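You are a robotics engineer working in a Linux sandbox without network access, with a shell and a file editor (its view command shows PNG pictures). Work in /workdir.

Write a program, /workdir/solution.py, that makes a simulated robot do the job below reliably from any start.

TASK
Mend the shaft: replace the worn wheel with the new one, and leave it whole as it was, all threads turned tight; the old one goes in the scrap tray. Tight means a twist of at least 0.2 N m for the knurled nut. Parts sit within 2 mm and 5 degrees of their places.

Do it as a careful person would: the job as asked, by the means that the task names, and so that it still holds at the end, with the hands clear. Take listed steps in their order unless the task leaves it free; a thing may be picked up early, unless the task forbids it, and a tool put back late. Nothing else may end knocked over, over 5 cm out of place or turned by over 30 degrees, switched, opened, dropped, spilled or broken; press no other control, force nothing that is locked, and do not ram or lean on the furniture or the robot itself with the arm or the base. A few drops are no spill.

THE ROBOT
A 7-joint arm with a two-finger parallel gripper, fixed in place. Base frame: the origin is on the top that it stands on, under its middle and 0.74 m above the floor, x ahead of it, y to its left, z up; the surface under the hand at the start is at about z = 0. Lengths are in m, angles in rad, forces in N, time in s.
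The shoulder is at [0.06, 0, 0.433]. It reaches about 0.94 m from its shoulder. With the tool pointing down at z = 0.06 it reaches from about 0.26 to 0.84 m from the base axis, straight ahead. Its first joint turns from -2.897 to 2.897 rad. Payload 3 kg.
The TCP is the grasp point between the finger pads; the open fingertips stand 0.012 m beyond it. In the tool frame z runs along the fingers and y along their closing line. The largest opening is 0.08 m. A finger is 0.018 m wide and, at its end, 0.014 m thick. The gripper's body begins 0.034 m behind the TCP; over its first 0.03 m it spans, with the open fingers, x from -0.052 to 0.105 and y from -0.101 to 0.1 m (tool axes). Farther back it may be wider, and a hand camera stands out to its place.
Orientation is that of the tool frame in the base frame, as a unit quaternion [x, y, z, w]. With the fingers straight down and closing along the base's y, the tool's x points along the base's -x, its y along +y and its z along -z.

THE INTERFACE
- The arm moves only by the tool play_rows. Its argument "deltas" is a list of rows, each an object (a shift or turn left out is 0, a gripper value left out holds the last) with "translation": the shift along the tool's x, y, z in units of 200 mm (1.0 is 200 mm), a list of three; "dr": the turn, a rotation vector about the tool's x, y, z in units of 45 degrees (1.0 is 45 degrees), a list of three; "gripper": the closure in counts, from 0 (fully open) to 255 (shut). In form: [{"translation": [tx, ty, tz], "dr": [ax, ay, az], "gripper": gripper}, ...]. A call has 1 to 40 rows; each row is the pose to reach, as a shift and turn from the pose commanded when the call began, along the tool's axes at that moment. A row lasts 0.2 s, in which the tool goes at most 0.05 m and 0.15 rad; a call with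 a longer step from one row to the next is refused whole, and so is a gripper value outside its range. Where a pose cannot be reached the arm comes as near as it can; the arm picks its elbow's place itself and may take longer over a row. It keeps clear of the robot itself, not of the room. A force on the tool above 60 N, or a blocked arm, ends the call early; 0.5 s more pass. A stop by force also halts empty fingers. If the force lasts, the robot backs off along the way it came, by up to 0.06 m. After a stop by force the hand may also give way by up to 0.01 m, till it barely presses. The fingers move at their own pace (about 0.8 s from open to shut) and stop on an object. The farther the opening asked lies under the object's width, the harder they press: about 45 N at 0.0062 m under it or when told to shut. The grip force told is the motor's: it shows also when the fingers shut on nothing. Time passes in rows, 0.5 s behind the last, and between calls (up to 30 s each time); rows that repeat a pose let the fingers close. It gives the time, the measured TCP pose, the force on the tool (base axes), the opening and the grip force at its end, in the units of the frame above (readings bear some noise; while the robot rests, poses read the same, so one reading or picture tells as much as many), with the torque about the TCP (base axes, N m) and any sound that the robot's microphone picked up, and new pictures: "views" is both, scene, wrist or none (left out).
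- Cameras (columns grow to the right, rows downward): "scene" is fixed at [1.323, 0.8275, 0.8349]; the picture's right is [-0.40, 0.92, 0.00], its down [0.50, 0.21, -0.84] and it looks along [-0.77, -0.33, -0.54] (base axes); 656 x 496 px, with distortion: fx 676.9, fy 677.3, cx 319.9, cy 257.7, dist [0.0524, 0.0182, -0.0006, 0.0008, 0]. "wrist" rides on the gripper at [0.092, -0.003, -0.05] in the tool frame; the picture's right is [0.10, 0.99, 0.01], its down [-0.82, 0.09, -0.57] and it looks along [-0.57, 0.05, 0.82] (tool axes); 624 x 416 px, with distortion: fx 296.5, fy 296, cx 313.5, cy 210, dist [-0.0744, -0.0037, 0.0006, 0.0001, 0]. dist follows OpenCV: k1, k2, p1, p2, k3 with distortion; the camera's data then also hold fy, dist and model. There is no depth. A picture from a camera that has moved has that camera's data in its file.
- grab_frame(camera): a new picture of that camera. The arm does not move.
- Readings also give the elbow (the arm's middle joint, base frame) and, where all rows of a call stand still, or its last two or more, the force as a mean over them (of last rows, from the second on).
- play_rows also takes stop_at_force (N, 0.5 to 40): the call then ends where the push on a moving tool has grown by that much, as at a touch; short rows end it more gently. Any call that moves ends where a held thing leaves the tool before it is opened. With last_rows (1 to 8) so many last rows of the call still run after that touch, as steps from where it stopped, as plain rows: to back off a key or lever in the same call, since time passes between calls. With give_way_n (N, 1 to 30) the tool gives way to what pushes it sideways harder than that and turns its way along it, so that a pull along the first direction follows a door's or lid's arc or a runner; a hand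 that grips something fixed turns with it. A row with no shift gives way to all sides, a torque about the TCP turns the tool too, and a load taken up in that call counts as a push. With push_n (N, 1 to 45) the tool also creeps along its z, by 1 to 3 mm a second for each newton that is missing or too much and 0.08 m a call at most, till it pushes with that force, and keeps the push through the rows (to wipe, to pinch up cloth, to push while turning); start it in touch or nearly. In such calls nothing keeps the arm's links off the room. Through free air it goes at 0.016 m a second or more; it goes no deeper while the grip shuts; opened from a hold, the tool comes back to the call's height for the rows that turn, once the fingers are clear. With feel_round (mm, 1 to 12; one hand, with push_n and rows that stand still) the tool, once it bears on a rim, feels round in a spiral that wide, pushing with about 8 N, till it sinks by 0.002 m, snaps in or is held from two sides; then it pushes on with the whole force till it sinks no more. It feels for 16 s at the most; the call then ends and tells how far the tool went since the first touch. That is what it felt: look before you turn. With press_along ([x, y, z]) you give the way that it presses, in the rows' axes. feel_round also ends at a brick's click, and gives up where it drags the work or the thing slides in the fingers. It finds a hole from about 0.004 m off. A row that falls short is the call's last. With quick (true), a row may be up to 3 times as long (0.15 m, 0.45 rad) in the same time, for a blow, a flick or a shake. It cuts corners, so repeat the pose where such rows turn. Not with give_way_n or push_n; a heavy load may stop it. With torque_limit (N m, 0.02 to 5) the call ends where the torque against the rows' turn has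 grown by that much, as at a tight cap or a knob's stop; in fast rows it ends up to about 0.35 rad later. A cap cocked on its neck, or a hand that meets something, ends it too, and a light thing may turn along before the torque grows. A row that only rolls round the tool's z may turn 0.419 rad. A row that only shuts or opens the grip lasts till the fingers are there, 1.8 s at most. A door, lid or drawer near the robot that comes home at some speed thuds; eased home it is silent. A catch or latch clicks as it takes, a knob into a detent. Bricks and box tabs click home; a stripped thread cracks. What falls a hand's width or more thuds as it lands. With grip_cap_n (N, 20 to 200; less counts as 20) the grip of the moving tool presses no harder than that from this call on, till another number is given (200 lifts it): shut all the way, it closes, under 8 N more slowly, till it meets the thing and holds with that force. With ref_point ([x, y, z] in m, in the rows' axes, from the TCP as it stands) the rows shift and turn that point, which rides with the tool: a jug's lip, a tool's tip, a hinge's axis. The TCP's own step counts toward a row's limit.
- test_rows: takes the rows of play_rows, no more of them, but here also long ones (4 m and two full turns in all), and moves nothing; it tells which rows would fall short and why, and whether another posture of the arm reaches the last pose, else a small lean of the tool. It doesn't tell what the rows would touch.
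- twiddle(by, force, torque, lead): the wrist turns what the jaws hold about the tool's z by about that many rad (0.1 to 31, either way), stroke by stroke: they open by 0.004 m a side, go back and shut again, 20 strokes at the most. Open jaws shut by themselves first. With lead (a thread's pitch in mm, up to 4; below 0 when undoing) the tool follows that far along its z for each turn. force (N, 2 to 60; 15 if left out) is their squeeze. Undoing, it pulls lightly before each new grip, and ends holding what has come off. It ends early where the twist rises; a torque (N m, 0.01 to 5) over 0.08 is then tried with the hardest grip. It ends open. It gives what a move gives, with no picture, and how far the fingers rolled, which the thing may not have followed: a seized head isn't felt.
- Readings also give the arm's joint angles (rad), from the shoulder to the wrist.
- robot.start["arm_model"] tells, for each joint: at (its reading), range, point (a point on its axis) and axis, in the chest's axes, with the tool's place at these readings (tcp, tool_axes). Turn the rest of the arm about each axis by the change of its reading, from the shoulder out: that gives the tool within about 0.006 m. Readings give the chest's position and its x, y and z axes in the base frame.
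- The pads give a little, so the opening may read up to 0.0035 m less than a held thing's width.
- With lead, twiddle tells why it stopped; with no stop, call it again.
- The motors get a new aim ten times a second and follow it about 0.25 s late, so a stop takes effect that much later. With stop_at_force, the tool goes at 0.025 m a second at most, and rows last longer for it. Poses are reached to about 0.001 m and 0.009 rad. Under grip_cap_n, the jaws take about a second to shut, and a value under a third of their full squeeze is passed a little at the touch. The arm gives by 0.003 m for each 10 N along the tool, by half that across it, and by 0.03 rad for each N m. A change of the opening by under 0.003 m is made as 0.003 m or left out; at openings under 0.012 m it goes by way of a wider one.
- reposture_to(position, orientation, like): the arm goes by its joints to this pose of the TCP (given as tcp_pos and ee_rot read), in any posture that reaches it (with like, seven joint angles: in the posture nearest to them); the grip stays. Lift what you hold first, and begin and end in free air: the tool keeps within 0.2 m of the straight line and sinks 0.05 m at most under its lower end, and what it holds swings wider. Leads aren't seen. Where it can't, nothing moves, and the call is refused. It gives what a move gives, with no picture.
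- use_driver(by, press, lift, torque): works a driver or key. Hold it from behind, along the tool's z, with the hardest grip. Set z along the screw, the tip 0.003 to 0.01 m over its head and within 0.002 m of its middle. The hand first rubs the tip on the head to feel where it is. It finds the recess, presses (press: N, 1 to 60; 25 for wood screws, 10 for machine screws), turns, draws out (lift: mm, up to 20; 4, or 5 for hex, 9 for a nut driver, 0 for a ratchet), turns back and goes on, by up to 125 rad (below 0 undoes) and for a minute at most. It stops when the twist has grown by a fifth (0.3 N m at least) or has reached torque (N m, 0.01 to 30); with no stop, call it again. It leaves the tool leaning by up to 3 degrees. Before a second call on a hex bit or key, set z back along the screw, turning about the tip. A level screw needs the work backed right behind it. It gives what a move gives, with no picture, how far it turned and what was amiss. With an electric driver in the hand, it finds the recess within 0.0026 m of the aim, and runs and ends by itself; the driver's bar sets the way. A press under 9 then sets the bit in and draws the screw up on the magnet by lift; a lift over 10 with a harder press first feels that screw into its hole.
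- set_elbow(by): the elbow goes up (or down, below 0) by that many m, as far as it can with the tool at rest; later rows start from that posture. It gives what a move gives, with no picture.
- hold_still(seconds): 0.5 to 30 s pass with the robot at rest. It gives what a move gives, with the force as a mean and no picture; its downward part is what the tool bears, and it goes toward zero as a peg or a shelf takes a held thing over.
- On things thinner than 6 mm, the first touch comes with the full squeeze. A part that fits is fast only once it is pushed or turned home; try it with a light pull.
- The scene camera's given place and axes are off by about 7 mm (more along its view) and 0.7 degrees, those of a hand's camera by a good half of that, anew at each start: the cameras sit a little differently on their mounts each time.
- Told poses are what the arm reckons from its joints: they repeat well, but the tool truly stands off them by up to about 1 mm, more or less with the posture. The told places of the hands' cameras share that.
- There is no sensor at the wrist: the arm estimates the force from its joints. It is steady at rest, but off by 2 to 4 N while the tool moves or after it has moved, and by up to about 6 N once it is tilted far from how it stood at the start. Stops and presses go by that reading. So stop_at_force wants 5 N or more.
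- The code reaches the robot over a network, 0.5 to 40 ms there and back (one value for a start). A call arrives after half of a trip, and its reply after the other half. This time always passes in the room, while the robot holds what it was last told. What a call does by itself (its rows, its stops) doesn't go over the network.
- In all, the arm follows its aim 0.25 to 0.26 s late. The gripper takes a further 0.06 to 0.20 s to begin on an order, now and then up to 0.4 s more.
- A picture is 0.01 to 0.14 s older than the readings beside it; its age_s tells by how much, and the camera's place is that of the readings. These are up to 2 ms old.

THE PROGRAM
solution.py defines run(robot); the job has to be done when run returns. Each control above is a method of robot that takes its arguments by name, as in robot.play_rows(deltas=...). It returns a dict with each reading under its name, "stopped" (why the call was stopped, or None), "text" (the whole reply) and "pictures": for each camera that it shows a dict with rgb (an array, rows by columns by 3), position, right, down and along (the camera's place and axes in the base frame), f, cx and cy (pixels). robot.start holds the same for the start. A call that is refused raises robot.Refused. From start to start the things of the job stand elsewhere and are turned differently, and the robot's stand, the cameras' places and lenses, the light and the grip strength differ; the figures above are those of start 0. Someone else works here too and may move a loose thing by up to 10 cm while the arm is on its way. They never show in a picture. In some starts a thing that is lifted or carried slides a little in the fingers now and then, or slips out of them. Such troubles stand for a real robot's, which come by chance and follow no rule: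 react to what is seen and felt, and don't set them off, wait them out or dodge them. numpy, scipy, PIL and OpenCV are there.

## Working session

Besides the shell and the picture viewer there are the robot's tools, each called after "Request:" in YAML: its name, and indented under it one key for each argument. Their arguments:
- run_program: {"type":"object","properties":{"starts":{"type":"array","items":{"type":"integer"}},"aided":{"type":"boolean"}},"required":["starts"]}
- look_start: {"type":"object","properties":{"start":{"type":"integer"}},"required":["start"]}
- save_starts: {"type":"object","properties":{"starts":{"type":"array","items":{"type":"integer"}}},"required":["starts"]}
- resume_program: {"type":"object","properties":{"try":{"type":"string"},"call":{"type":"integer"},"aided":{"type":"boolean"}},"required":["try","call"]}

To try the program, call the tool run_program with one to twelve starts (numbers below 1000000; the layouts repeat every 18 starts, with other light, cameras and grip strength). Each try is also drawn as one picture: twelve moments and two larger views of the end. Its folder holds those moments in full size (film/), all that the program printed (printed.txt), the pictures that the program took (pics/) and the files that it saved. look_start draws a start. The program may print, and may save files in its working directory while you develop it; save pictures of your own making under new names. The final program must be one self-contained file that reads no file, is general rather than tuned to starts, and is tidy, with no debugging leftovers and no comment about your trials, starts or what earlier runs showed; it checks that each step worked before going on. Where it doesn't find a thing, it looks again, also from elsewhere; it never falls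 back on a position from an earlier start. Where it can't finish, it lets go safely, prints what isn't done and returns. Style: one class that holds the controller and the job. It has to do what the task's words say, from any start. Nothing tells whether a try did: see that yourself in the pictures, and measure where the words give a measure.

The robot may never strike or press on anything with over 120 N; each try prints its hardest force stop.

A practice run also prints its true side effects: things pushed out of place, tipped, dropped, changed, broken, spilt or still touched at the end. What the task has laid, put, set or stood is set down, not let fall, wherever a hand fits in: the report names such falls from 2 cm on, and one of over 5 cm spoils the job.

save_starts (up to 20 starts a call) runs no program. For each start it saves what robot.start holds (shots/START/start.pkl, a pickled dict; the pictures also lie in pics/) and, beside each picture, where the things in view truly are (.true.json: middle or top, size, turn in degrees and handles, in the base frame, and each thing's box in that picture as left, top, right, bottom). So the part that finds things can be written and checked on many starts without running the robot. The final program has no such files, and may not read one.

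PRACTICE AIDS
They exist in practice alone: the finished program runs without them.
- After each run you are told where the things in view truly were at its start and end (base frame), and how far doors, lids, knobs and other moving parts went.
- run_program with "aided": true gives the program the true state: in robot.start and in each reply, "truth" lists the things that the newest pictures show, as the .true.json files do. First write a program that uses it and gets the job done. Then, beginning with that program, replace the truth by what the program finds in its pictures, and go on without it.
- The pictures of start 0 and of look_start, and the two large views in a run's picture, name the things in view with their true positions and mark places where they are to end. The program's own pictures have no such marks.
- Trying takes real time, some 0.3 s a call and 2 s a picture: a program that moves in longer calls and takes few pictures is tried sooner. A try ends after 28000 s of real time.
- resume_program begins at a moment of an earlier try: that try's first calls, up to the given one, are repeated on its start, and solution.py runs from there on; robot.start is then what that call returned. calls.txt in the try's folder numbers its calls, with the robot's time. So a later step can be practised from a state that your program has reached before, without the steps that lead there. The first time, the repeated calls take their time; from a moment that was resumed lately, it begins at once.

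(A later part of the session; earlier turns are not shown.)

```bash
cd /workdir && cat src/30_vision.py src/40_find.py
```

```text
    # ------------------------------------------------------------------ seeing

    @staticmethod
    def tones(rgb):
        """Brightness, red against green and yellow against blue, on a logarithmic scale."""
        r, g, b = np.moveaxis(np.log(np.asarray(rgb, np.float32) + 12), -1, 0)
        return np.stack([(r + g + b) / 6, r - g, (r + g) / 2 - b], axis=-1)

    def look(self, camera="wrist"):
        return self.as_view(self.robot.grab_frame(camera=camera)["pictures"][camera], camera)

    def as_view(self, picture, camera):
        rgb = cv2.GaussianBlur(np.asarray(picture["rgb"], np.float32), (0, 0), 0.6)
        return {
            "rgb": rgb, "tones": self.tones(rgb), "eye": np.array(picture["position"], float),
            "axes": np.array([picture["right"], picture["down"], picture["along"]], float),
            "focal": np.array([picture["f"], picture.get("fy", picture["f"])]),
            "middle": np.array([picture["cx"], picture["cy"]]),
            "dist": np.array(picture.get("dist", np.zeros(5))),
            "hand": (self.pos, self.rot, self.width, self.held) if camera == "wrist" else None,
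        }

    def camera(self, view, mount=None):
        """A camera's place and axes, corrected for how it truly sits on the hand."""
        if view["hand"] is None:
            return view["eye"], view["axes"]
        mount = self.mount if mount is None else mount
        return (view["eye"] + mount[:3] @ view["axes"],
                cv2.Rodrigues(mount[3:])[0] @ view["axes"])

    def project(self, view, points, mount=None):
        """Pixels of points; those far outside the field of view come to -1000."""
        eye, axes = self.camera(view, mount)
        local = (points - eye) @ axes.T
        depth = np.maximum(local[..., 2], 1e-3)
        x, y = local[..., 0] / depth, local[..., 1] / depth
        k1, k2, p1, p2, k3 = view["dist"]
        r2 = x * x + y * y
        gain = 1 + r2 * (k1 + r2 * (k2 + r2 * k3))
        bent = np.stack([x * gain + 2 * p1 * x * y + p2 * (r2 + 2 * x * x),
                         y * gain + p1 * (r2 + 2 * y * y) + 2 * p2 * x * y], axis=-1)
        pixels = bent * view["focal"] + view["middle"]
        pixels[r2 > 1.4 * np.sum((view["middle"] / view["focal"]) ** 2)] = -1000
        return pixels

    @staticmethod
    def sample(image, pixels):
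        return cv2.remap(image, pixels.astype(np.float32), None, cv2.INTER_LINEAR,
                         borderMode=cv2.BORDER_REPLICATE)

    def in_sight(self, view, points, margin=0.003):
        """Which points lie in the picture and not behind the hand or what it holds."""
        pixels = self.project(view, points)
        seen = np.all((pixels > 4) & (pixels < np.array(view["rgb"].shape[1::-1]) - 5), axis=-1)
        if view["hand"] is None:
            return seen
        pos, rot, width, held = view["hand"]
        side = width / 2
        boxes = [self.HAND[0], *self.fingers(width)]
        if held:
            boxes.append(np.array([[-side - 0.008, -side, -side], [side, side, side + 0.012]]))
        eye = (self.camera(view)[0] - pos) @ rot
        ray = (points - pos) @ rot - eye + 1e-9
        for low, high in boxes:
            a, b = (low - margin - eye) / ray, (high + margin - eye) / ray
            enter, leave = np.minimum(a, b).max(-1), np.maximum(a, b).min(-1)
            seen &= (enter > leave) | (enter > 1) | (leave < 0)
        return seen

    def layers(self, names, scale=None, nut_gap=0.0):
        """Rings one on another as cylinders: foot, top, radius, side colour and face bands."""
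        scale = self.scale if scale is None else scale
        found, foot = [], 0.0
        for name in names:
            radius, thickness, side, bands = self.RINGS[name]
            foot += nut_gap if name == "nut" else 0.0
            found.append((foot, foot + scale * thickness, scale * radius, side,
                          [(scale * edge, colour) for edge, colour in bands]))
            foot += scale * thickness
        if "boss" in names:
            for radius, top in (self.SHAFT, self.STUD):
                found.append((0.0, scale * top, scale * radius, None, []))
        return found

    @staticmethod
    def uncovered(points, toward, layers):
        """Which points, given from the cylinders' axis, are seen along the directions toward."""
        toward = np.broadcast_to(toward, points.shape)
        run = toward[:, :2] / np.maximum(toward[:, 2:], 1e-3)
        nearest = -(points[:, :2] * run).sum(1) / np.maximum((run ** 2).sum(1), 1e-9)
        seen = np.ones(len(points), bool)
        for foot, top, radius, _, bands in layers:
            low, high = np.maximum(foot - points[:, 2], 0), top - points[:, 2]
            least, first, last = (np.linalg.norm(points[:, :2] + run * rise[:, None], axis=1)
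                                  for rise in (np.clip(nearest, low, high), low, high))
            bore = bands[-1][0] if len(bands) > 1 else 0.0
            seen &= (high < 1e-4) | (least > radius - 1e-4) | (np.maximum(first, last) < bore + 1e-4)
        return seen

    def patches(self, layers, ground, elevation):
        """Places, tones and apparent areas of the patches seen from +x at this elevation."""
        points, colours, areas = [], [], []
        ground_radius, ground_colour = ground
        mat = (0.0, 0.0, ground_radius, None, [(ground_radius, ground_colour), (layers[0][2], None)])
        for foot, top, radius, side, bands in [mat] + layers:
            for (outer, colour), (inner, _) in zip(bands, bands[1:] + [(0.0, None)]):
                for middle in inner + (outer - inner) * np.array([0.3, 0.75] if colour else []):
                    points += list(self.circle([0, 0], middle, [top], 12))
                    colours += [colour] * 12
                    areas += [middle * (outer - inner) * np.pi / 12 * np.sin(elevation)] * 12
            for angle in np.radians([-60, -28, 0, 28, 60] if side else []):
                for share in (0.27, 0.73):
                    points.append(radius * self.heading(angle) + (foot + share * (top - foot)) * self.UP)
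                    colours.append(side)
                    areas.append(radius * (top - foot) * np.cos(angle) * np.cos(elevation) / 3.8)
        points = np.array(points)
        seen = self.uncovered(points, np.array([np.cos(elevation), 0, np.sin(elevation)]), layers)
        tones = self.tones([self.COLOURS[c] for c in colours]) - self.tones(self.COLOURS["table"])
        return points[seen], tones[seen], np.array(areas)[seen]

    def table_tone(self, view):
        """The tone that most of the table has in this picture, as a white balance."""
        if "table" not in view:
            middle = np.array([0.45, 0.0]) if self.axis is None else self.axis
            points = self.grid(middle, 0.4, 0.015)
            seen = points[self.in_sight(view, points)]
            tones = self.sample(view["tones"], self.project(view, (seen if len(seen) else points)[None]))[0]
            alike = np.linalg.norm(tones[::5, None, 1:] - tones[:, 1:], axis=2) < 0.03
            grey = np.exp(-(tones[::5, 1] / 0.2) ** 2)
            view["table"] = tones[alike[np.argmax(alike.sum(1) * grey)]].mean(0)
        return view["table"]

    def grid(self, middle, reach, step):
        run = np.arange(-reach, reach + step / 2, step)
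        x, y = np.meshgrid(middle[0] + run, middle[1] + run)
        return np.c_[x.ravel(), y.ravel(), np.full(x.size, self.table)]

    def likeness(self, view, layers, ground, places):
        """For each place, how well (up to 1) the picture shows the cylinders standing there."""
        toward = self.camera(view)[0] - places - layers[-1][1] / 2 * self.UP
        level = np.linalg.norm(toward[:, :2], axis=1) + 1e-9
        steps = np.round(np.arctan2(toward[:, 2], level) / 0.1)
        white = self.table_tone(view)
        score = np.zeros(len(places))
        for step in np.unique(steps):
            points, tones, areas = self.patches(layers, ground, np.clip(0.1 * step, 0.1, 1.55))
            weight = areas / areas.sum()
            tones[:, 0] -= weight @ tones[:, 0]
            power = weight @ (tones ** 2).sum(1)
            chosen = np.flatnonzero(steps == step)
            for part in np.array_split(chosen, len(chosen) // 2000 + 1):
                cos, sin = (toward[part, :2] / level[part, None]).T[:, :, None]
                turned = np.stack([cos * points[:, 0] - sin * points[:, 1],
                                   sin * points[:, 0] + cos * points[:, 1],
                                   np.ones_like(cos) * points[:, 2]], axis=-1)
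                seen = self.sample(view["tones"], self.project(view, places[part, None] + turned)) - white
                seen[..., 0] -= (seen[..., 0] @ weight)[:, None]
                shared, own = (seen * tones).sum(2) @ weight, (seen ** 2).sum(2) @ weight
                gain = np.clip(np.sqrt(own / power), 0.7, 1.4)
                score[part] = 2 * gain * shared / (own + gain ** 2 * power)
        return score

    def best_place(self, views, layers, ground, places):
        """The place that the views together speak for most, and how strongly."""
        total, count = np.zeros(len(places)), np.zeros(len(places))
        for view in views:
            seen = self.in_sight(view, places + layers[-1][1] / 2 * self.UP)
            if seen.any():
                total[seen] += np.maximum(self.likeness(view, layers, ground, places[seen]), 0) ** 2
                count[seen] += 1
        score = np.sqrt(total / np.maximum(count, 1.0 if len(views) == 1 else 1.3))
        return places[np.argmax(score)].copy(), score.max()

    def rims(self, layers, count=48):
        """Points on the edges of the cylinders, and their tangents."""
        circles = []
        for foot, top, radius, _, bands in layers:
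            circles += [(edge, top) for edge, _ in bands]
            circles += [(edge, foot) for edge, _ in bands[:1] + bands[1:][-1:]]
        points = np.vstack([self.circle([0, 0], radius, [z], count) for radius, z in circles])
        return points, np.cross(self.UP, points)

    @staticmethod
    def edge_field(view):
        """Each pixel's edge direction as a doubled angle, fading to zero where there is no edge."""
        if "edges" not in view:
            image = np.log(view["rgb"] + 12)
            dx, dy = cv2.Sobel(image, -1, 1, 0) / 8, cv2.Sobel(image, -1, 0, 1) / 8
            xx, yy, xy = (dx * dx).sum(2), (dy * dy).sum(2), (dx * dy).sum(2)
            view["edges"] = np.dstack([yy - xx, -2 * xy]) / (xx + yy + 0.004)[..., None]
        return view["edges"]

    def facing(self, view, name, poses):
        """For each pose: the middle of the ring's face toward the camera, the way through it, and spokes.

        A pose is a place and, for a ring that is not level, the yaw toward which it tilts and the tilt.
        """
        axes = Rotation.from_euler("ZY", poses[:, 3:] if poses.shape[1] > 3 else [[0, 0]]).as_matrix()
        half = self.size(name)[1] / 2
        middles = poses[:, :3] + half * self.UP
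        side = np.sign(((self.camera(view)[0] - middles) * axes[..., 2]).sum(1, keepdims=True))
        out = half * side * axes[..., 2]
        return (middles + out)[:, None], -2 * out[:, None], self.circle([0, 0], 1.0, [0.0], 24) @ axes.swapaxes(1, 2)

    def roundness(self, view, name, poses):
        """For each pose, how well (up to 1) the picture's edges run along a ring's rims."""
        (_, top, radius, _, bands), = self.layers([name])
        face, through, spokes = self.facing(view, name, poses)
        toward = self.camera(view)[0] - face
        near = (toward * spokes).sum(2, keepdims=True) > radius
        marks = []
        for rim in [radius * spokes + through * near] + [edge * spokes for edge, _ in bands[1:]]:
            pixels = self.project(view, face + rim)
            u, v = np.moveaxis(np.roll(pixels, 1, 1) - np.roll(pixels, -1, 1), -1, 0)
            field = self.sample(self.edge_field(view), pixels)
            length = np.hypot(u, v) + 1e-3
            marks.append(((field[..., 0] * (u * u - v * v) + field[..., 1] * 2 * u * v) / length).sum(1)
                         / length.sum(1))
        shown = np.minimum(np.abs((toward * through).sum(2) / np.linalg.norm(toward, axis=2))[:, 0] / top / 0.5, 1)
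        return (marks[0] + shown * np.mean(marks[1:], axis=0)) / (1 + shown)

    def hue_match(self, view, name, poses):
        """For each pose, how near (up to 1) the picture's colour is to that of the ring's face."""
        (_, _, radius, side, bands), = self.layers([name])
        face, through, spokes = self.facing(view, name, poses)
        band = self.project(view, face + 0.15 * through + (radius + bands[1][0]) / 2 * spokes[:, ::2])
        wanted = (self.tones(self.COLOURS[side]) - self.tones(self.COLOURS["table"]))[1:]
        seen = (np.median(self.sample(view["tones"], band), axis=1) - self.table_tone(view))[:, 1:]
        depth = np.clip(seen @ wanted / (wanted @ wanted), 0.8, 1.3)
        miss = np.linalg.norm(seen - depth[:, None] * wanted, axis=1)
        return 1 / (1 + (miss / (0.2 + 0.3 * np.linalg.norm(wanted))) ** 4)

    def ring_score(self, view, name, poses):
        """For each pose, how well (up to 1) the picture shows the ring there."""
        scores = []
        for part in np.array_split(poses, len(poses) // 4000 + 1):
            score = self.hue_match(view, name, part)
            score[score < 0.4] = 0
            if score.any():
                score[score > 0] *= self.roundness(view, name, part[score > 0])
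            scores.append(np.maximum(score, 0))
        return np.concatenate(scores)

    def edges_near(self, view, points, tangents, reach):
        """The picture's edges within reach pixels of the points: pixels, normals and weights."""
        pixels = self.project(view, points)
        along = self.project(view, points + 0.01 * tangents) - pixels
        normals = along[:, ::-1] * [1, -1] / (np.linalg.norm(along, axis=1)[:, None] + 1e-9)
        offsets = np.arange(-reach - 0.75, reach + 0.76, 0.25)
        strip = self.sample(view["rgb"], pixels[:, None] + offsets[:, None] * normals[:, None])
        slope, offsets = np.linalg.norm(strip[:, 4:] - strip[:, :-4], axis=2), offsets[3:-3]
        peaks = (slope[:, 1:-1] >= slope[:, :-2]) & (slope[:, 1:-1] > slope[:, 2:])
        strength = slope[:, 1:-1] * peaks
        best = np.argmax(strength * np.exp(-(offsets / reach) ** 2), axis=1)
        strength = strength[np.arange(len(best)), best]
        return pixels + offsets[best, None] * normals, normals, np.clip((strength - 4) / 16, 0, 1)

    def fit_rims(self, views, model, guess, spread, reaches):
        """Fits values to the edges in the views; model(values) gives layers, place, axes, mount.

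        Returns the values and the share of the rims that lie on an edge.
        """
        def world(values):
            layers, place, axes, mount = model(values)
            return self.rims(layers)[0] @ axes.T + place, mount
< truncated lines 266-296 >
...distance = np.linalg.norm((places - self.shoulder)[:, :2], axis=1)
        places = places[(distance > 0.2) & (distance < 0.9) & (places[:, 0] > -0.2)]
        return self.best_place(views, self.layers(self.stack, nut_gap=0.002),
                               (self.PLATE[1], "green"), places)

    def place_shaft(self, views):
        """Narrows down the shaft's place and the camera's mount by where each view shows the shaft."""
        lift = 0.1 * self.UP
        marks = [self.project(view, self.spot_shaft([view], self.axis, 0.03, 0.001)[0][None] + lift)
                 for view in views]

        def misses(v):
            off = [self.project(view, v[None, :3] + lift, np.r_[v[3:], 0, 0, 0]) - mark
                   for view, mark in zip(views, marks)]
            return np.r_[np.ravel(off) / 2, v[2:] / [0.01, 0.004, 0.004, 0.004]]

        values = least_squares(misses, np.r_[self.axis, self.table, self.mount[:3]], x_scale=0.001).x
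        self.axis, self.table, self.mount = values[:2], values[2], np.r_[values[3:], 0, 0, 0]

    def fit_shaft(self, views, table_spread):
        """Fits the shaft's place and size and the camera's mount to its rims. Returns how well they fit."""
        def model(v):
            return self.layers(self.stack, v[3], v[4])[3:], v[:3], np.eye(3), v[5:]

        spread = np.array([0.01, 0.01, table_spread, 0.04, 0.004] + [0.005] * 3 + [0.008] * 3)
        values, quality = self.fit_rims(views, model, np.r_[self.axis, self.table, self.scale, 0.002, self.mount],
                                        spread, (6, 5, 4, 3, 3, 2, 2, 2))
        self.axis, self.table, self.scale, self.mount = values[:2], values[2], values[3], values[5:]
        return quality

    def fit_plate(self, views):
        """The turn of the shaft's green plate."""
        def greenness(yaw, grow):
            plate = self.scale * self.PLATE
            points = self.outline(self.axis, yaw, plate + grow, [self.table + plate[2]])
            seen = [self.sample(view["tones"], self.project(view, points[None]))[0][self.in_sight(view, points)]
                    for view in views]
            return -np.mean(np.clip(np.vstack(seen)[:, 1], -1, 0.1) + np.vstack(seen)[:, 0])

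        return max(np.radians(np.arange(0, 180, 3)), key=lambda a: greenness(a, -0.004) - greenness(a, 0.005))

    def rays(self, view, pixels):
        (fx, fy), (cx, cy) = view["focal"], view["middle"]
        flat = cv2.undistortPointsIter(np.array(pixels, float)[:, None],
                                       np.array([[fx, 0, cx], [0, fy, cy], [0, 0, 1]]), view["dist"],
                                       None, None, (cv2.TERM_CRITERIA_COUNT, 40, 0))[:, 0]
        rays = np.c_[flat, np.ones(len(flat))] @ self.camera(view)[1]
        return rays / np.linalg.norm(rays, axis=1)[:, None]

    def textured_points(self, views):
        """Points in space, from features that two views share."""
        sift, found, points = cv2.SIFT_create(contrastThreshold=0.015), [], [np.zeros((0, 3))]
        for view in views:
            grey = view["rgb"].mean(2)
            keys, codes = sift.detectAndCompute(np.uint8(np.clip(grey * 110 / grey.mean(), 0, 255)), None)
            if len(keys) > 2:
                found.append((self.camera(view)[0], self.rays(view, [key.pt for key in keys]), codes))
        for k, (eye_a, rays_a, codes_a) in enumerate(found):
            for eye_b, rays_b, codes_b in found[:k]:
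                for first, second in cv2.BFMatcher().knnMatch(codes_a, codes_b, k=2):
                    a, b = rays_a[first.queryIdx], rays_b[first.trainIdx]
                    if first.distance < 0.85 * second.distance and a @ b < 0.995:
                        s, t = np.linalg.lstsq(np.c_[a, -b], eye_b - eye_a, rcond=None)[0]
                        if min(s, t) > 0.15 and np.linalg.norm(eye_a + s * a - eye_b - t * b) < 0.005:
                            points.append((eye_a + s * a + eye_b + t * b)[None] / 2)
        return np.vstack(points)

    def find_leaflet(self, views):
        """Points on the leaning leaflet and its stand, found by its print; None if it is not seen."""
        points = self.textured_points(views) - np.r_[self.axis, self.table]
        points = points[(points[:, 2] > 0.035) & (points[:, 2] < self.LEAFLET_HEIGHT)
                        & (np.linalg.norm(points[:, :2], axis=1) < 0.65)]
        best, yaw, feet = np.zeros(len(points), bool), 0.0, np.arange(0.04, 0.45, 0.004)
        for angle in np.radians(np.arange(0, 360, 1.0)):
            foot = points @ self.heading(angle) - self.LEAFLET_LEAN * points[:, 2]
            on_face = np.abs(foot - feet[:, None]) < 0.008
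            if on_face.sum(1).max() > best.sum():
                best, yaw = on_face[np.argmax(on_face.sum(1))], angle
        if best.sum() < 25:
            return None
        back, along = self.heading(yaw), self.heading(yaw + np.pi / 2)
        foot = np.median(points[best] @ back - self.LEAFLET_LEAN * points[best, 2])
        run = np.sort(points[best] @ along)
        run = max(np.split(run, np.flatnonzero(np.diff(run) > 0.07) + 1), key=len)
        margin = max(0.03, 0.40 - np.ptp(run))
        profile = [(foot + self.LEAFLET_LEAN * z, z) for z in np.linspace(0, self.LEAFLET_HEIGHT, 20)]
        profile += [(foot + 0.2 - 0.18 * z, z) for z in np.linspace(0, self.LEAFLET_HEIGHT, 8)]
        return np.r_[self.axis, self.table] + np.array(
            [u * along + v * back + z * self.UP
             for u in np.linspace(run[0] - margin, run[-1] + margin, 28) for v, z in profile])

    def top_view(self, view, points):
        """The picture's tones, against the table's, on a square grid of points, and which are seen."""
        side = int(round(np.sqrt(len(points))))
        tones = self.sample(view["tones"], self.project(view, points.reshape(side, side, 3)))
        return tones - self.table_tone(view), self.in_sight(view, points).reshape(side, side)

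    def behind_shaft(self, view, points):
        column = [(0.0, self.scale * self.STUD[1] + 0.01, 0.031, None, [])]
        return ~self.uncovered(points - self.seat([]), self.camera(view)[0] - points, column)

    def find_tray(self, views, middle, reach):
        """The red tray's middle, yaw and half sizes; None if no whole tray is seen."""
        step = 0.002
        points = self.grid(middle, reach, step)
        votes = 0.0
        for view in views:
            rim, seen = self.top_view(view, points + self.TRAY_RIM * self.UP)
            foot, foot_seen = self.top_view(view, points + self.TRAY_FLOOR * self.UP)
            seen &= ~self.behind_shaft(view, points + self.TRAY_RIM * self.UP).reshape(seen.shape)
            foot_seen &= ~self.behind_shaft(view, points).reshape(seen.shape)
            votes = votes + seen * np.where((rim[..., 1] > 0.4) & ((foot[..., 1] > 0.25) | ~foot_seen), 1.0, -1.1)
        red = cv2.morphologyEx(np.uint8(votes > 0), cv2.MORPH_CLOSE, np.ones((5, 5), np.uint8))
        red = cv2.morphologyEx(red, cv2.MORPH_OPEN, np.ones((3, 3), np.uint8))
        contours = cv2.findContours(red, cv2.RETR_EXTERNAL, cv2.CHAIN_APPROX_SIMPLE)[0]
        for contour in sorted(contours, key=cv2.contourArea, reverse=True):
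            centre, sides, angle = cv2.minAreaRect(contour)
            half = (np.array(sides) + 1) * step / 2
            if (0.04 < half.min() < 0.075 and 0.065 < half.max() < 0.11
                    and cv2.contourArea(contour) > 0.7 * np.prod(sides)):
                return points[0, :2] + np.array(centre) * step, np.radians(angle), half
        return None

    def find_bare_table(self, views):
        """Places round the shaft that have nothing but plain table top within 6 cm."""
        step = 0.005
        points = self.grid(self.axis, 0.45, step)
        votes = 0.0
        for view in views:
            tones, seen = self.top_view(view, points)
            tones = cv2.blur(tones, (2, 2))
            change = cv2.morphologyEx(tones, cv2.MORPH_GRADIENT, np.ones((3, 3), np.uint8))
            plain = (np.linalg.norm(tones[..., 1:], axis=2) < 0.13) & (np.linalg.norm(change, axis=2) < 0.13)
            votes = votes + seen * np.where(plain & (tones[..., 0] > -0.35), 1.0, -0.9)
        stand = self.within(points, self.STAND.mean(0), 0.0, np.ptp(self.STAND, axis=0) / 2)
        free = (votes > 0) & ~stand.reshape(votes.shape)
        room = cv2.distanceTransform(np.pad(np.uint8(free), 1), cv2.DIST_L2, 5)[1:-1, 1:-1]
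        return points.reshape(*room.shape, 3)[::4, ::4][room[::4, ::4] * step > 0.06]


    def within(self, points, middle, yaw, half):
        """Which points lie over a level rectangle."""
        local = (points[..., :2] - middle) @ np.array([[np.cos(yaw), -np.sin(yaw)], [np.sin(yaw), np.cos(yaw)]])
        return np.all(np.abs(local) < half[:2], axis=-1)

    def on_axis(self, place):
        return np.linalg.norm(place[:2] - self.axis) < 0.015

    def resting_places(self, name, middle, reach, step):
        """A square grid of places on the table, plate or tray, and which of them a ring can have."""
        places = self.grid(middle, reach, step)
        places[self.within(places, self.axis, self.plate_yaw, self.scale * self.PLATE), 2] += self.PLATE[2]
        if self.tray is not None:
            places[self.within(places, *self.tray), 2] += self.TRAY_FLOOR
        taken = [self.axis] + [place[:2] for other, place in self.loose.items() if other != name]
        return places, np.linalg.norm(places[:, None, :2] - taken, axis=2).min(1) > 0.02

    def tilted(self, name, places, slant):
        """The poses of a ring that rests on these places with a slant (yaw and tilt)."""
        radius, thickness = self.size(name)
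        rise = radius * np.sin(slant[1]) + thickness / 2 * (np.cos(slant[1]) - 1)
        return np.c_[places + rise * self.UP, np.tile(slant, (len(places), 1))] if slant[1] else places

    def open_to_view(self, view, points):
        """Which points near the table are hidden by neither the hand, the shaft nor the leaflet."""
        if "leaflet" not in view:
            view["leaflet"] = np.zeros(view["rgb"].shape[:2], np.float32)
            pixels = self.project(view, self.leaflet)
            if (pixels[:, 0] > -1000).any():
                cv2.fillConvexPoly(view["leaflet"], cv2.convexHull(np.int32(pixels[pixels[:, 0] > -1000])), 1.0)
        column, row = np.clip(np.int32(self.project(view, points)), 0, np.array(view["rgb"].shape[1::-1]) - 1).T
        return self.in_sight(view, points) & ~self.behind_shaft(view, points) & (view["leaflet"][row, column] == 0)

    def ring_map(self, views, name, middle, reach, step, slants=((0, 0),)):
        """Places round a middle, and how well (up to 1) the views show a loose ring there with any slant."""
        places, possible = self.resting_places(name, middle, reach, step)
        side = int(round(np.sqrt(len(places))))
        tops = places + self.size(name)[1] * self.UP
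        total, count = np.zeros((len(slants), len(places))), np.zeros(len(places))
        for view in views:
            seen = self.open_to_view(view, tops)
            edges = self.sample(self.edge_field(view), self.project(view, tops.reshape(side, side, 3)))
            busy = cv2.blur(np.float32(np.linalg.norm(edges, axis=2) > 0.5), (int(0.06 / step),) * 2).ravel() > 0.03
            chosen = seen & possible & busy
            count += seen
            for k, slant in enumerate(slants if chosen.any() else []):
                score = np.zeros(len(places))
                score[chosen] = self.ring_score(view, name, self.tilted(name, places[chosen], slant))
                nearby = cv2.dilate(score.reshape(side, side), np.ones((3, 3), np.uint8)).ravel()
                total[k] += (0.9 * nearby + 0.1 * score) ** 2 * seen
        return places, np.sqrt(total / np.maximum(count, 1.0 if len(views) == 1 else 1.5))

    def spot_ring(self, views, name, middle, reach, step):
        """The place at which the views best show a loose ring lying flat, and how well (up to 1)."""
        places, (score,) = self.ring_map(views, name, middle, reach, step)
        return places[np.argmax(score)], score.max()

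    def spot_askew(self, views, name, middle, reach):
        """The pose, of any slant, at which near views show a ring best, and how well (up to 1)."""
        places, score = self.ring_map(views, name, middle, reach, 0.003, self.SLANTS)
        poses = np.array([np.r_[self.tilted(name, places[[at]], self.SLANTS[k])[0, :3], self.SLANTS[k]]
                          for k, at in zip(*np.unravel_index(np.argsort(-score, axis=None)[:150], score.shape))])
        chance = np.random.default_rng(0)
        for share in (1.0, 1.0, 0.7, 0.5, 0.3, 0.2):
            tries = np.repeat(poses, 12, axis=0)
            poses = np.vstack([poses, tries + share * chance.normal(size=tries.shape) * [0.002, 0.002, 0.003, 0.2, 0.12]])
            seen = [self.open_to_view(view, poses[:, :3] + self.size(name)[1] * self.UP) for view in views]
            score = sum(self.ring_score(view, name, poses) * shown for view, shown in zip(views, seen))
            score /= np.maximum(np.sum(seen, axis=0), 1.4)
            poses = poses[np.argsort(-score)[:100]]
        return poses[0], score.max()

    def fit_ring(self, view, name, place, spread):
        """A ring's exact place and its axis, fitted to its rims, and how well they fit."""
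        def model(v):
            return self.layers([name]), place + v[:3], cv2.Rodrigues(np.r_[v[3:], 0.0])[0], self.mount

        values, quality = self.fit_rims([view], model, np.zeros(5), np.array(spread), (4, 3, 2, 2))
        return place + values[:3], model(values)[2][:, 2], quality

    def ring_in_hand(self):
        """The held ring's place from the TCP, and its tilt about the closing line."""
        view, name = self.look(), self.held
        ahead = np.cross(self.UP, self.rot[:, 1])
        shifts = np.mgrid[-0.014:0.0141:0.001, -0.001:0.0011:0.001, -0.009:0.0091:0.0015].reshape(3, -1).T
        places = self.pos - self.grip_point(np.zeros(3), self.rot) + shifts @ [ahead, self.rot[:, 1], self.UP]
        score = self.roundness(view, name, places) - 20 * shifts[:, 2] ** 2
        place, axis, quality = self.fit_ring(view, name, places[np.argmax(score)], [0.004] * 3 + [0.1] * 2)
        self.require(score.max() > 0.35, f"the {name} is not seen in the fingers")
        return place - self.pos, np.arcsin(axis @ ahead), score.max(), quality

    def ring_on_shaft(self, view, name, below):
        """How high over the rings below it the view shows a ring on the shaft; None if it doesn't."""
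        seat = self.seat(below)
        gaps = np.arange(-0.003, self.tip() - seat[2] + 0.002, 0.0005)
        places = seat + np.outer(gaps, self.UP)
        score = self.ring_score(view, name, places)
        if score.max() < 0.4:
            return None
        spread = [0.0003, 0.0003, 0.003, 0.01, 0.01]
        return self.fit_ring(view, name, places[np.argmax(score)], spread)[0][2] - seat[2]
```

```bash
cd /workdir && cat src/50_survey.py src/60_handle.py
```

```text
    # ------------------------------------------------------------ looking round

    def overview(self, point, turn=0.0):
        """Views from high over the table round a point, or round one that much further round the base."""
        bearing = np.clip(self.bearing_of(point) + turn, -1.9, 1.5)
        middle = np.clip(np.linalg.norm(point[:2] - self.shoulder[:2]), 0.46, 0.64)
        views = []
        for aside, inward, lean in ((-0.13, 0.11, 25), (-0.07, 0.02, 8), (0.07, 0.02, 8), (0.13, 0.11, 25)):
            distance = middle - inward
            self.travel(*self.from_polar([bearing + aside / distance, distance, 0.4, 0.0, np.radians(lean)]))
            views.append(self.look())
        return views, self.shoulder + middle * self.heading(bearing)

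    def find_shaft(self):
        """Finds the shaft roughly, and returns the views from above that show it."""
        guesses = [self.spot_shaft([self.as_view(picture, camera)], self.shoulder, 0.9, 0.006)
                   for camera, picture in self.robot.start["pictures"].items()]
        guess = max(guesses, key=lambda entry: entry[1])[0]
        self.move_to_height(0.4)
        for turn in self.SEARCH_TURNS:
            views, middle = self.overview(guess, turn)
            place, score = self.spot_shaft(views, middle, 0.3, 0.004)
            if score > 0.5:
                self.axis = place[:2]
                return views if np.linalg.norm(place - guess) < 0.12 else self.overview(place)[0]
        raise RuntimeError("the shaft is not found")

    def hover(self, point, lean, swings):
        rot = self.stance(point, lean, 0.08, ["shaft"], swings)[1]
        self.require(rot is not None, "there is no room for a look")
        self.travel(self.grip_point(point, rot), rot)

    def hover_over_shaft(self, lean=0.0, swings=range(-90, 136, 15), height=0.03):
        self.hover(np.r_[self.axis, self.tip() + height], lean, swings)

    def feel_table(self):
        """The table's height, by a light touch with the shut fingers."""
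        spot, rot = self.parking_spot("nut", [0.0])
        self.travel(spot + self.HOVER * self.UP, rot)
        self.set_jaws(0.0)
        self.move_to_height(self.table, step=0.003, stop_at_force=6)
        self.move_to_height(self.pos[2] - 0.003)
        height = self.pos[2] - 0.012
        self.move_to_height(self.table + self.HOVER)
        self.set_jaws(0.08)
        self.require(abs(height - self.table) < 0.007, "the table is not felt where it was seen")
        return height

    def survey(self):
        """Finds and measures the shaft and everything round it."""
        self.mount, self.table, self.scale = np.zeros(6), 0.0, 1.0
        views = self.find_shaft()
        leaflet = self.find_leaflet(views)
        if leaflet is None:
            leaflet = self.find_leaflet(views + self.overview(self.axis, -0.4)[0] + self.overview(self.axis, 0.4)[0])
        if leaflet is not None:
            self.leaflet = leaflet
        close = []
        for lean, swings, heights in ((0.0, self.SIDES[0], (0.12, 0.03)), (0.0, self.SIDES[1], (0.12, 0.03)),
                                      (self.LEAN, self.SWINGS, (0.03,)), (0.0, self.SIDES[2], (0.03,))):
            for height in heights:
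                self.hover_over_shaft(lean, swings, height)
                close.append(self.look())
        self.place_shaft(close + views)
        self.require(self.fit_shaft(close + views, 0.01) > 0.3, "the shaft does not look as it should")
        self.plate_yaw = self.fit_plate(close + views)
        self.tray = self.find_tray(views, self.axis, 0.5)
        self.bare = self.find_bare_table(views)
        self.loose["new wheel"], score = self.spot_ring(views, "new wheel", self.axis, 0.5, 0.003)
        if score < self.SEEN or self.tray is None:
            self.take_stock()
        self.table = self.bare[:, 2] = self.feel_table()
        self.fit_shaft(close + views, 1e-5)

    def take_stock(self):
        """Looks anew for the tray and for each ring that lies about."""
        if not self.held:
            self.set_jaws(0.08)
        missing = list(self.loose)
        for name in list(missing):
            if np.linalg.norm(self.loose[name][:2] - self.axis) < 0.04 and not self.held:
                self.hover_over_shaft()
                gap = self.ring_on_shaft(self.look(), name, self.stack)
                if gap is not None:
                    self.loose[name] = self.seat(self.stack) + max(gap, 0.0) * self.UP
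                    missing.remove(name)
        tray = None
        for turn in self.SEARCH_TURNS:
            views, middle = self.overview(self.axis, turn)
            tray = tray or self.find_tray(views, middle, 0.55)
            self.tray = tray or self.tray
            if turn == 0:
                self.bare = self.find_bare_table(views)
            for near in (True, False):
                for name in list(missing):
                    place, score = self.spot_ring(views, name, self.loose[name] if near else middle,
                                                  0.009 if near else 0.51, 0.003)
                    if score > self.SEEN:
                        self.loose[name] = place
                        missing.remove(name)
            if tray and not missing:
                return

    # ----------------------------------------------------------- handling rings

    def opening(self, name):
        return 2 * self.size(name)[0] + 0.014

    def grips(self, name):
        return -0.005 < self.width - 2 * self.size(name)[0] < 0.003

    def stance_at(self, name, place, lean):
        return self.stance(place, lean, self.opening(name), [name] + ["shaft"] * int(self.on_axis(place)))

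    def grasp(self, name, place, rot):
        """Lowers the open fingers round a ring, grips it and lifts it clear."""
        goal = self.grip_point(place, rot)
        self.move([goal[0], goal[1], self.aim_pos[2] - 0.005], rot)
        self.move(goal, step=0.005, stop_at_force=10)
        self.require(self.pos[2] < goal[2] + 0.006, f"the hand does not get down to the {name}")
        self.set_jaws(0.0)
        if not self.grips(name):
            self.set_jaws(self.opening(name))
            raise RuntimeError(f"the fingers missed the {name}")
        self.take_up(name, np.arcsin(rot[2, 0]))

    def take_up(self, name, lean):
        """Lifts the gripped ring: straight off the shaft, or a little off what it lay on."""
        self.held, self.held_width, self.held_lean, self.held_true = name, self.width, lean, True
        self.loose.pop(name, None)
        if name in self.stack:
            self.stack.remove(name)
        height = self.cruise() if self.on_axis(self.pos) else self.pos[2] + 0.03
        self.move(self.pos + 0.003 * self.UP)
        for _ in range(4):
            if self.move_to_height(height, step=0.005, stop_at_force=40 if name == self.PUSH_FIT else 25):
                return
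            self.move(self.pos - 0.002 * self.UP)
        raise RuntimeError(f"the {name} does not come up")

    def pick_off_shaft(self, name, place):
        rot = self.stance_at(name, place, 0.0 if name == "nut" else self.LEAN)[1]
        self.require(rot is not None, "there is no room for the hand at the shaft")
        self.travel(np.r_[self.grip_point(place, rot)[:2], self.cruise()], rot)
        self.set_jaws(self.opening(name))
        self.grasp(name, place, rot)

    def pick_up(self, name, lean):
        """Picks up a loose ring from where a last look shows it, with this lean if there is room."""
        for _ in range(4):
            place = self.loose[name]
            merit, rot = self.stance_at(name, place, lean)
            if merit < 0.6:
                merit, rot = max((self.stance_at(name, place, other) for other in self.LEANS),
                                 key=lambda entry: entry[0])
            self.require(rot is not None, f"there is no room for the hand at the {name}")
            self.travel(self.grip_point(place, rot) + self.HOVER * self.UP, rot)
            self.set_jaws(self.opening(name))
            self.require(self.look_at(name), f"the {name} is not where it was")
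            if np.linalg.norm(self.loose[name] - place) < 0.008:
                flat = self.loose[name][2] < self.table + 0.003
                self.grasp(name, self.loose[name], rot)
                self.held_true = flat
                return
        raise RuntimeError(f"the {name} does not stay in one place")

    def look_at(self, name):
        """Measures where a ring near the hand lies. Tells if it was seen."""
        view = self.look()
        for reach in (0.015, 0.12):
            place, score = self.spot_ring([view], name, self.loose[name], reach, 0.0015)
            if score > self.SEEN:
                self.loose[name] = self.fit_ring(view, name, place, [0.003, 0.003, 0.0003, 0.01, 0.01])[0]
                return True
        return False

    def fetch(self, name, lean=None):
        """Gets a ring into the hand; with a lean given, level at that lean, regripping if need be."""
        for regrips in range(4):
            if self.held == name and (lean is None or self.held_true and abs(self.held_lean - lean) < 0.01):
                return
            self.require(regrips < 3, f"the {name} cannot be gripped as it has to be")
            if self.held:
                self.park(self.LEAN if lean is None else lean)
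            if name in self.stack:
                self.pick_off_shaft(name, self.seat(self.stack[:-1]))
            elif self.on_axis(self.loose[name]) and self.loose[name][2] > self.seat(self.FIXED)[2] - 0.005:
                self.pick_off_shaft(name, self.loose[name])
            else:
                self.pick_up(name, self.LEAN if lean is None else lean)

    def set_down(self, place, rot):
        """Lowers the held ring until it rests at a place, lets go and checks that it lies there."""
        name, goal = self.held, self.grip_point(place, rot)
        self.travel(goal + self.HOVER * self.UP, rot)
        self.move(goal + 0.008 * self.UP, step=0.005, stop_at_force=8)
        for _ in range(2):
            self.move(goal - 0.012 * self.UP, step=0.002, stop_at_force=7)
            if self.pos[2] < goal[2] + 0.002:
                break
        self.require(self.pos[2] < goal[2] + 0.0105, f"something is in the way of the {name}")
        self.release(name)
        self.loose[name] = place
        self.move_to_height(goal[2] + self.HOVER, step=0.012)
        self.require(self.look_at(name), f"the {name} did not stay where it was set down")

    def release(self, name):
        self.held = None
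        self.set_jaws(self.opening(name))

    def parking_spot(self, name, leans):
        """A place on bare table where the hand has room at each of the leans, and its axes for the first."""
        spots = self.bare
        gaps = np.linalg.norm(spots[:, None, :2] - self.obstacles()[:, :2], axis=2).min(1)
        cost = (np.linalg.norm(spots[:, :2] - self.axis, axis=1) - 2 * np.minimum(gaps, 0.11)
                + 0.7 * np.abs(np.linalg.norm((spots - self.shoulder)[:, :2], axis=1) - 0.52))
        best = (0.0, None, None)
        for spot in spots[np.argsort(cost + 10 * (gaps < 0.055))[:40]]:
            merit, rot = self.stance_at(name, spot, leans[0])
            if merit > best[0]:
                merit = min([merit] + [self.stance_at(name, spot, lean)[0] for lean in leans[1:]])
            if merit > best[0]:
                best = (merit, spot, rot)
            if merit > 1.5:
                break
        self.require(best[0] > 0, "no free place is found on the table")
        return best[1:]

    def park(self, *leans):
        """Sets the held ring down on bare table, where the hand has room to take it again at these leans."""
        self.set_down(*self.parking_spot(self.held, [np.clip(self.held_lean, 0, self.LEAN), *leans]))

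    def tray_stance(self, leans):
        """Where in the tray, and with which lean and axes, the hand can best set the worn wheel down.

        Only where the hand cannot get down to the floor is the place a little above it.
        """
        middle, yaw, half = self.tray
        play = np.maximum(half - self.size("worn wheel")[0] - 0.013, 0)
        shifts = np.mgrid[-1:1:11j, -1:1:3j].reshape(2, -1).T[:, np.argsort(-half)] * play
        best = (0.0, None, None, None)
        for height in self.table + self.TRAY_FLOOR + np.array([0.0, 0.015, 0.035]):
            for u, v in sorted(shifts, key=np.linalg.norm):
                place = np.r_[middle, height] + u * self.heading(yaw) + v * self.heading(yaw + np.pi / 2)
                for lean in leans:
                    merit, rot = self.stance_at("worn wheel", place, lean)
                    if merit > best[0]:
                        best = (merit, place, lean, rot)
                    if merit > 0.9:
                        return best[1:]
            if best[0] > 0.2:
                return best[1:]
        raise RuntimeError("the hand does not reach into the tray")

    def press_down(self, height):
        """Pushes the held ring firmly down till the TCP is at that height or it sits home, and eases off."""
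        self.move_to_height(self.pos[2] - 0.004)
        self.move_to_height(height - 0.016, step=0.003, stop_at_force=40)
        self.move_to_height(self.pos[2])

    def lower_over_shaft(self, name, depth, slack):
        """Threads the held ring on the shaft until it rests within slack of that height."""
        rot = self.stance_at(name, np.r_[self.axis, depth], self.held_lean)[1]
        self.require(rot is not None, "there is no room for the hand at the shaft")
        self.travel(self.grip_point(np.r_[self.axis, self.tip() + 0.016], rot), rot)
        nudge = np.zeros(2)
        for attempt in range(7):
            offset, tilt = self.ring_in_hand()[:2]
            if abs(tilt) > 0.2 or np.linalg.norm(offset + self.grip_point(np.zeros(3), rot)) > 0.007:
                break
            over = self.axis + nudge - offset[:2]
            self.move(np.r_[over, self.aim_pos[2] - 0.002])
            self.move(np.r_[over, depth - offset[2] - 0.009], step=0.003, stop_at_force=10)
            if name == self.PUSH_FIT and self.pos[2] + offset[2] < self.table + self.scale * self.SHAFT[1] + 0.004:
                self.press_down(depth - offset[2])
            if self.pos[2] + offset[2] < depth + slack:
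                return
            yielded = (self.pos - self.aim_pos)[:2]
            if np.linalg.norm(yielded) > 0.0004:
                nudge += yielded + 0.0004 * yielded / np.linalg.norm(yielded)
            else:
                nudge = 0.002 * self.heading(2.1 * attempt)[:2]
            self.move(self.pos + 0.006 * self.UP, step=0.003)
        self.held_true = False
        raise RuntimeError(f"the {name} does not go on")
```

```bash
cd /workdir && cat src/70_job.py; cat src/dev_log.py; cat mkres.py; cat ed.py; cat lg.sh; cat build.sh; cat smoke.py
```

```text
    # ----------------------------------------------------------------- the job

    def nut_gap(self):
        """How far the nut is over its seat, as seen from where the hand is."""
        below = [name for name in self.stack if name != "nut"]
        gap = self.ring_on_shaft(self.look(), "nut", below)
        if gap is None:
            self.hover_over_shaft()
            gap = self.ring_on_shaft(self.look(), "nut", below)
        if gap is None:
            self.stack, self.loose["nut"] = below, self.seat([])
            raise RuntimeError("the nut has left the shaft")
        return gap

    def reach_round_nut(self, gap):
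        """Brings the open fingers round the nut, with the wrist in the middle of its range."""
        rot = self.orient(self.bearing_of(self.axis) + np.pi + 0.5, 0.0)
        height = self.seat(self.FIXED + ["new wheel"] + self.UPPER)[2] + gap + 0.010
        self.play(self.arc((self.aim_pos, self.aim_rot), (np.r_[self.axis, self.aim_pos[2]], rot)))
        self.move(np.r_[self.axis, height], rot, step=0.004, stop_at_force=10)
        self.require(self.pos[2] < height + 0.004, "the hand does not get down to the nut")

    def tighten_nut(self, gap):
        """Turns the seated nut slowly with the hardest grip. Tells if it stood well over the twist asked."""
        for twist in self.TIGHT * np.array([3.0, 2.0]):
            self.reach_round_nut(gap)
            self.set_jaws(0.0)
            self.require(self.grips("nut"), "the fingers missed the nut")
            self.play([(self.aim_pos, self.aim_rot @ Rotation.from_euler("z", angle).as_matrix())
                       for angle in np.linspace(0.01, 0.4, 40)], torque_limit=twist)
            tight = "torque grew" in self.stopped
            self.set_jaws(self.opening("nut") + 0.006)
            if tight:
                return True
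        return False

    def turn_nut(self, gap, by, **options):
        """Turns the nut, which is that far over its seat, along its thread. Tells why it stopped."""
        self.reach_round_nut(gap)
        self.read(self.robot.twiddle(by=by, force=35, lead=np.sign(by) * self.PITCH_MM, **options))
        self.reset_aim()
        return self.stopped

    def nut_is_free(self, gap):
        """Tries with a light pull whether the nut is at the end of its thread; if so, it stays held."""
        self.reach_round_nut(gap)
        self.set_jaws(0.0)
        height = self.pos[2]
        self.move(self.pos + 0.005 * self.UP, step=0.002)
        if self.pos[2] > height + 0.003 and self.grips("nut"):
            return True
        self.move_to_height(height)
        self.set_jaws(self.opening("nut") + 0.006)
        return False

    def undo_nut(self):
        if "nut" in self.stack:
            self.hover_over_shaft()
        for _ in range(10):
            if "nut" not in self.stack:
                return self.lay_aside("nut")
            self.set_jaws(self.opening("nut") + 0.006)
            gap = self.nut_gap()
            if gap > 0.008 and self.nut_is_free(gap) or "come off" in self.turn_nut(gap, -3 * np.pi):
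                self.set_jaws(0.0)
                self.take_up("nut", 0.0)
        raise RuntimeError("the nut has not come off")

    def lay_aside(self, name):
        place = self.loose.get(name)
        if place is None or np.linalg.norm(place[:2] - self.axis) < 0.09:
            self.fetch(name)
            self.park()

    def look_at_tray(self):
        """Measures the tray anew from near by. Tells if it was seen."""
        distance = np.clip(np.linalg.norm(self.tray[0] - self.shoulder[:2]) + 0.03, 0.32, 0.66)
        views = []
        for aside in (-0.04, 0.04):
            self.travel(*self.from_polar([self.bearing_of(self.tray[0]) + aside / distance, distance,
                                          self.table + 0.22, 0.0, np.interp(distance, [0.35, 0.66], [0.7, 0.15])]))
            views.append(self.look())
        tray = self.find_tray(views, self.tray[0], 0.25)
        self.tray = tray or self.tray
        return tray is not None

    def scrapped(self):
        return "worn wheel" in self.loose and self.within(self.loose["worn wheel"], *self.tray)

    def scrap_worn_wheel(self):
        self.require(self.tray is not None, "the scrap tray is not found")
        if not self.scrapped():
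            lean = self.tray_stance(self.LEANS[:-1])[1]
            self.fetch("worn wheel", lean)
            self.look_at_tray()
            place, _, rot = self.tray_stance([lean])
            self.set_down(place, rot)
            self.require(self.look_at_tray() and self.scrapped(), "the worn wheel is not seen in the tray")

    def fit(self, name):
        seat = self.seat(self.stack)
        if name not in self.loose or np.linalg.norm(self.loose[name] - seat) > 0.002:
            self.fetch(name, self.LEAN)
            self.lower_over_shaft(name, seat[2], 0.005)
            self.release(name)
            self.loose[name] = seat + 0.01 * self.UP
            self.move_to_height(self.cruise(), step=0.005, stop_at_force=15)
            self.hover_over_shaft()
            gap = self.ring_on_shaft(self.look(), name, self.stack)
            self.require(gap is not None and gap < 0.0021, f"the {name} is not on its seat")
        del self.loose[name]
        self.stack.append(name)

    def do_up_nut(self):
        if self.held or not self.on_axis(self.loose["nut"]) or self.loose["nut"][2] < self.table + 0.05:
            self.fetch("nut", 0.0)
            self.lower_over_shaft("nut", self.tip() - 0.005, 0.003)
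            self.release("nut")
            self.loose["nut"] = np.r_[self.axis, self.tip()]
        else:
            self.hover_over_shaft()
        self.set_jaws(self.opening("nut") + 0.006)
        for _ in range(8):
            gap = self.nut_gap()
            if gap < 0.002 and self.tighten_nut(gap):
                del self.loose["nut"]
                self.stack.append("nut")
                return
            self.turn_nut(gap, 5 * np.pi, torque=1.5 * self.TIGHT)
        raise RuntimeError("the nut does not come tight on its seat")

    def check_tray(self):
        self.rise()
        self.take_stock()
        self.scrap_worn_wheel()

    def persist(self, step, *arguments):
        """Carries out a step; after a mishap it looks how things stand and tries again."""
        for attempt in range(self.ATTEMPTS):
            try:
                if attempt:
                    self.rise()
                if attempt and self.bare is not None:
                    self.take_stock()
                step(*arguments)
                return True
            except (RuntimeError, self.robot.Refused) as trouble:
                print(f"Trouble: {trouble}.")
        return False

    def withdraw(self):
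        """Sets down what is still held and takes the hand clear."""
        if self.held:
            self.rise()
            self.park()
        self.rise()
        self.move_to_height(max(self.aim_pos[2], 0.25))

    def mend(self):
        steps = [("find the parts", self.survey), ("take the nut off", self.undo_nut)]
        steps += [(f"take the {name} off", self.lay_aside, name) for name in reversed(self.UPPER)]
        steps += [("put the worn wheel in the scrap tray", self.scrap_worn_wheel)]
        steps += [(f"fit the {name}", self.fit, name) for name in ["new wheel"] + self.UPPER]
        steps += [("turn the nut tight", self.do_up_nut), ("check the tray", self.check_tray)]
        while steps and self.persist(*steps[0][1:]):
            steps.pop(0)
        self.persist(self.withdraw)
        print("Not done: " + "; ".join(step[0] for step in steps) + "." if steps else "The shaft is mended.")


def run(robot):
    ShaftMender(robot).mend()


def instrument(robot):
    import time, builtins
    log=open('log.txt','w',buffering=1)
    np.set_printoptions(precision=4,suppress=True,linewidth=250)
    T={}; st={'n':0,'pic':0,'t':0,'depth':0}
    def P(*a): builtins.print(*a,file=log)
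    def note(*a):
        P('!!!',*a); st['said']=st.get('said',0)+1
        if st['said']<7 or 'Trouble' not in a[0]: builtins.print(*a)
    def short(x):
        if isinstance(x,dict): return 'view'
        if isinstance(x,(list,tuple)): return '['+' '.join(short(y) for y in x[:5])+']'
        if isinstance(x,np.ndarray): return str(x) if x.size<7 else 'arr%s'%(x.shape,)
        if isinstance(x,(float,np.floating)): return '%.4f'%x
        return str(x)[:40] if not callable(x) else x.__name__
    class R:
        start=robot.start; Refused=robot.Refused
        def __getattr__(s,k):
            def f(**kw):
                o=getattr(robot,k)(**kw); st['n']+=1
                if 'tcp_pos' in o:
                    st['t']=o['clock']
                    P('      #%d'%st['n'],k,len(kw.get('deltas',[])),{a:b for a,b in kw.items() if a in('stop_at_force','by','grip_cap_n')} or '','t',o['clock'],o['tcp_pos'],'F',o['contact_force'],'w',o['gripper_width'],o['grip_force'],'j',np.round(o['joint angles'],2),('STOP: '+o['stopped']) if o['stopped'] else '',[l for l in o['text'].split('\n') if 'sound' in l or 'rolled' in l or 'heard' in l] or '')
                else: P('      #%d'%st['n'],k,o['text'][:200].replace('\n',' ') if k=='test_rows' else '')
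                if o.get('pictures'):
                    st['pic']+=1; P('      pic',st['pic'])
                    for x in o.get('truth',[]):
                        if 'centre' in x and x['name'] not in('belt pulley',):
                            n=x['name']+('-low' if x['name']=='brass spacer' and .04<x['centre'][2]<.06 else '')
                            v=(x['centre'][:2],x['foot_top_z'],x['tilt'])
                            if T.get(n)!=v: P('        TRUTH',n,*v)
                            T[n]=v
                return o
            return f
    m=ShaftMender(R())
    def dump():
        import pickle
        pickle.dump({k:v for k,v in m.__dict__.items() if k not in('robot','T') and not callable(v)},open('state_%d.pkl'%st['n'],'wb')); P('STATE',st['n'])
    m.dump=dump
    def wrap(k):
        g=getattr(m,k)
        def f(*a,**kw):
            t=time.process_time()
            if k in BIG: P('>>',k,short(a))
            if k=='persist': dump()
            try: r=g(*a,**kw)
            except RuntimeError as e:
                P('  XX',k,e); raise
            if r is not None: P('  =',k,short(a),'->',short(r),'%.1fs'%(time.process_time()-t),'%.2f'%m.last_score if k=='ring_on_shaft' and hasattr(m,'last_score') else '','swing %.0f'%np.degrees(m.to_polar(a[1],r[1])[3]) if k=='stance_at' and r[1] is not None else '','ring at %s'%(m.pos+r[0]) if k=='ring_in_hand' else '')
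            if k=='fit_shaft': P('  SHAFT',m.axis,'table %.4f scale %.3f'%(m.table,m.scale),m.mount)
            return r
        setattr(m,k,f)
    BIG='persist take_stock grasp pick_up pick_off_shaft park set_down lower_over_shaft'.split()
    for k in BIG+'spot_ring fit_ring ring_in_hand ring_on_shaft fit_shaft find_tray fit_plate find_leaflet stance_at tray_stance feel_table nut_is_free tighten_nut'.split():
        if hasattr(m,k): wrap(k)
    m.P=P; m.T=T; globals()['print']=note
    return m


def run(robot):
    instrument(robot).mend()
# mkres.py RUN N body.py : solution.py that resumes with the state dumped at call N
import sys,base64,zlib,os
run,n,body=sys.argv[1:4]
os.system('sh build.sh src/dev_log.py')
b=base64.b64encode(zlib.compress(open(f'runs/{run}/state_{n}.pkl','rb').read())).decode()
open('solution.py','a').write(f'''

def run(robot):
    import pickle,zlib,base64
    S=pickle.loads(zlib.decompress(base64.b64decode({b!r})))
    robot.start.setdefault('arm_model',S['arm'])
    m=instrument(robot); P=m.P
    m.__dict__.update(S)
'''+''.join('    '+l for l in open(body)))
def sub(f,a,b,n=1):
    p='/workdir/src/'+f; s=open(p).read()
    assert s.count(a)>=1,('missing',a)
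    assert n==0 or s.count(a)==n,('count',s.count(a),a)
    open(p,'w').write(s.replace(a,b))
def cut(f,a,b,new):
    p='/workdir/src/'+f; s=open(p).read()
    i=s.index(a); j=len(s) if b is None else s.index(b,i+1)
    open(p,'w').write(s[:i]+new+s[j:])
# brief log: lg.sh run [pattern-from]
grep -vE "^      #[0-9]+ (play_rows|grab_frame).*[] ] +$|^      pic|grab_frame|stance_at|= persist|every row is in" runs/$1/log.txt | sed -E 's/STOP: stopped in row ([0-9]+): the force on the tool changed.*/FSTOP\1/; s/\[view( view)*\]/V/; s/arr\(3, 3\)/R/g; s/  +/ /g; s/\{.stop_at_force.: ([0-9]+)\}/f\1/; s/\[boss pulley[a-z ]*\]//; s/play_rows/p/' | cut -c1-${2:-200}
cat src/[0-9]*.py $1 > solution.py
import os,sys,runpy
from util import *
class F(Fake):
    class Refused(Exception): pass
    def play_rows(s,**k): print('smoke ok'); sys.exit()
    test_rows=grab_frame=play_rows
f=F(0); os.chdir('/tmp'); runpy.run_path('/workdir/solution.py')['run'](f)
```

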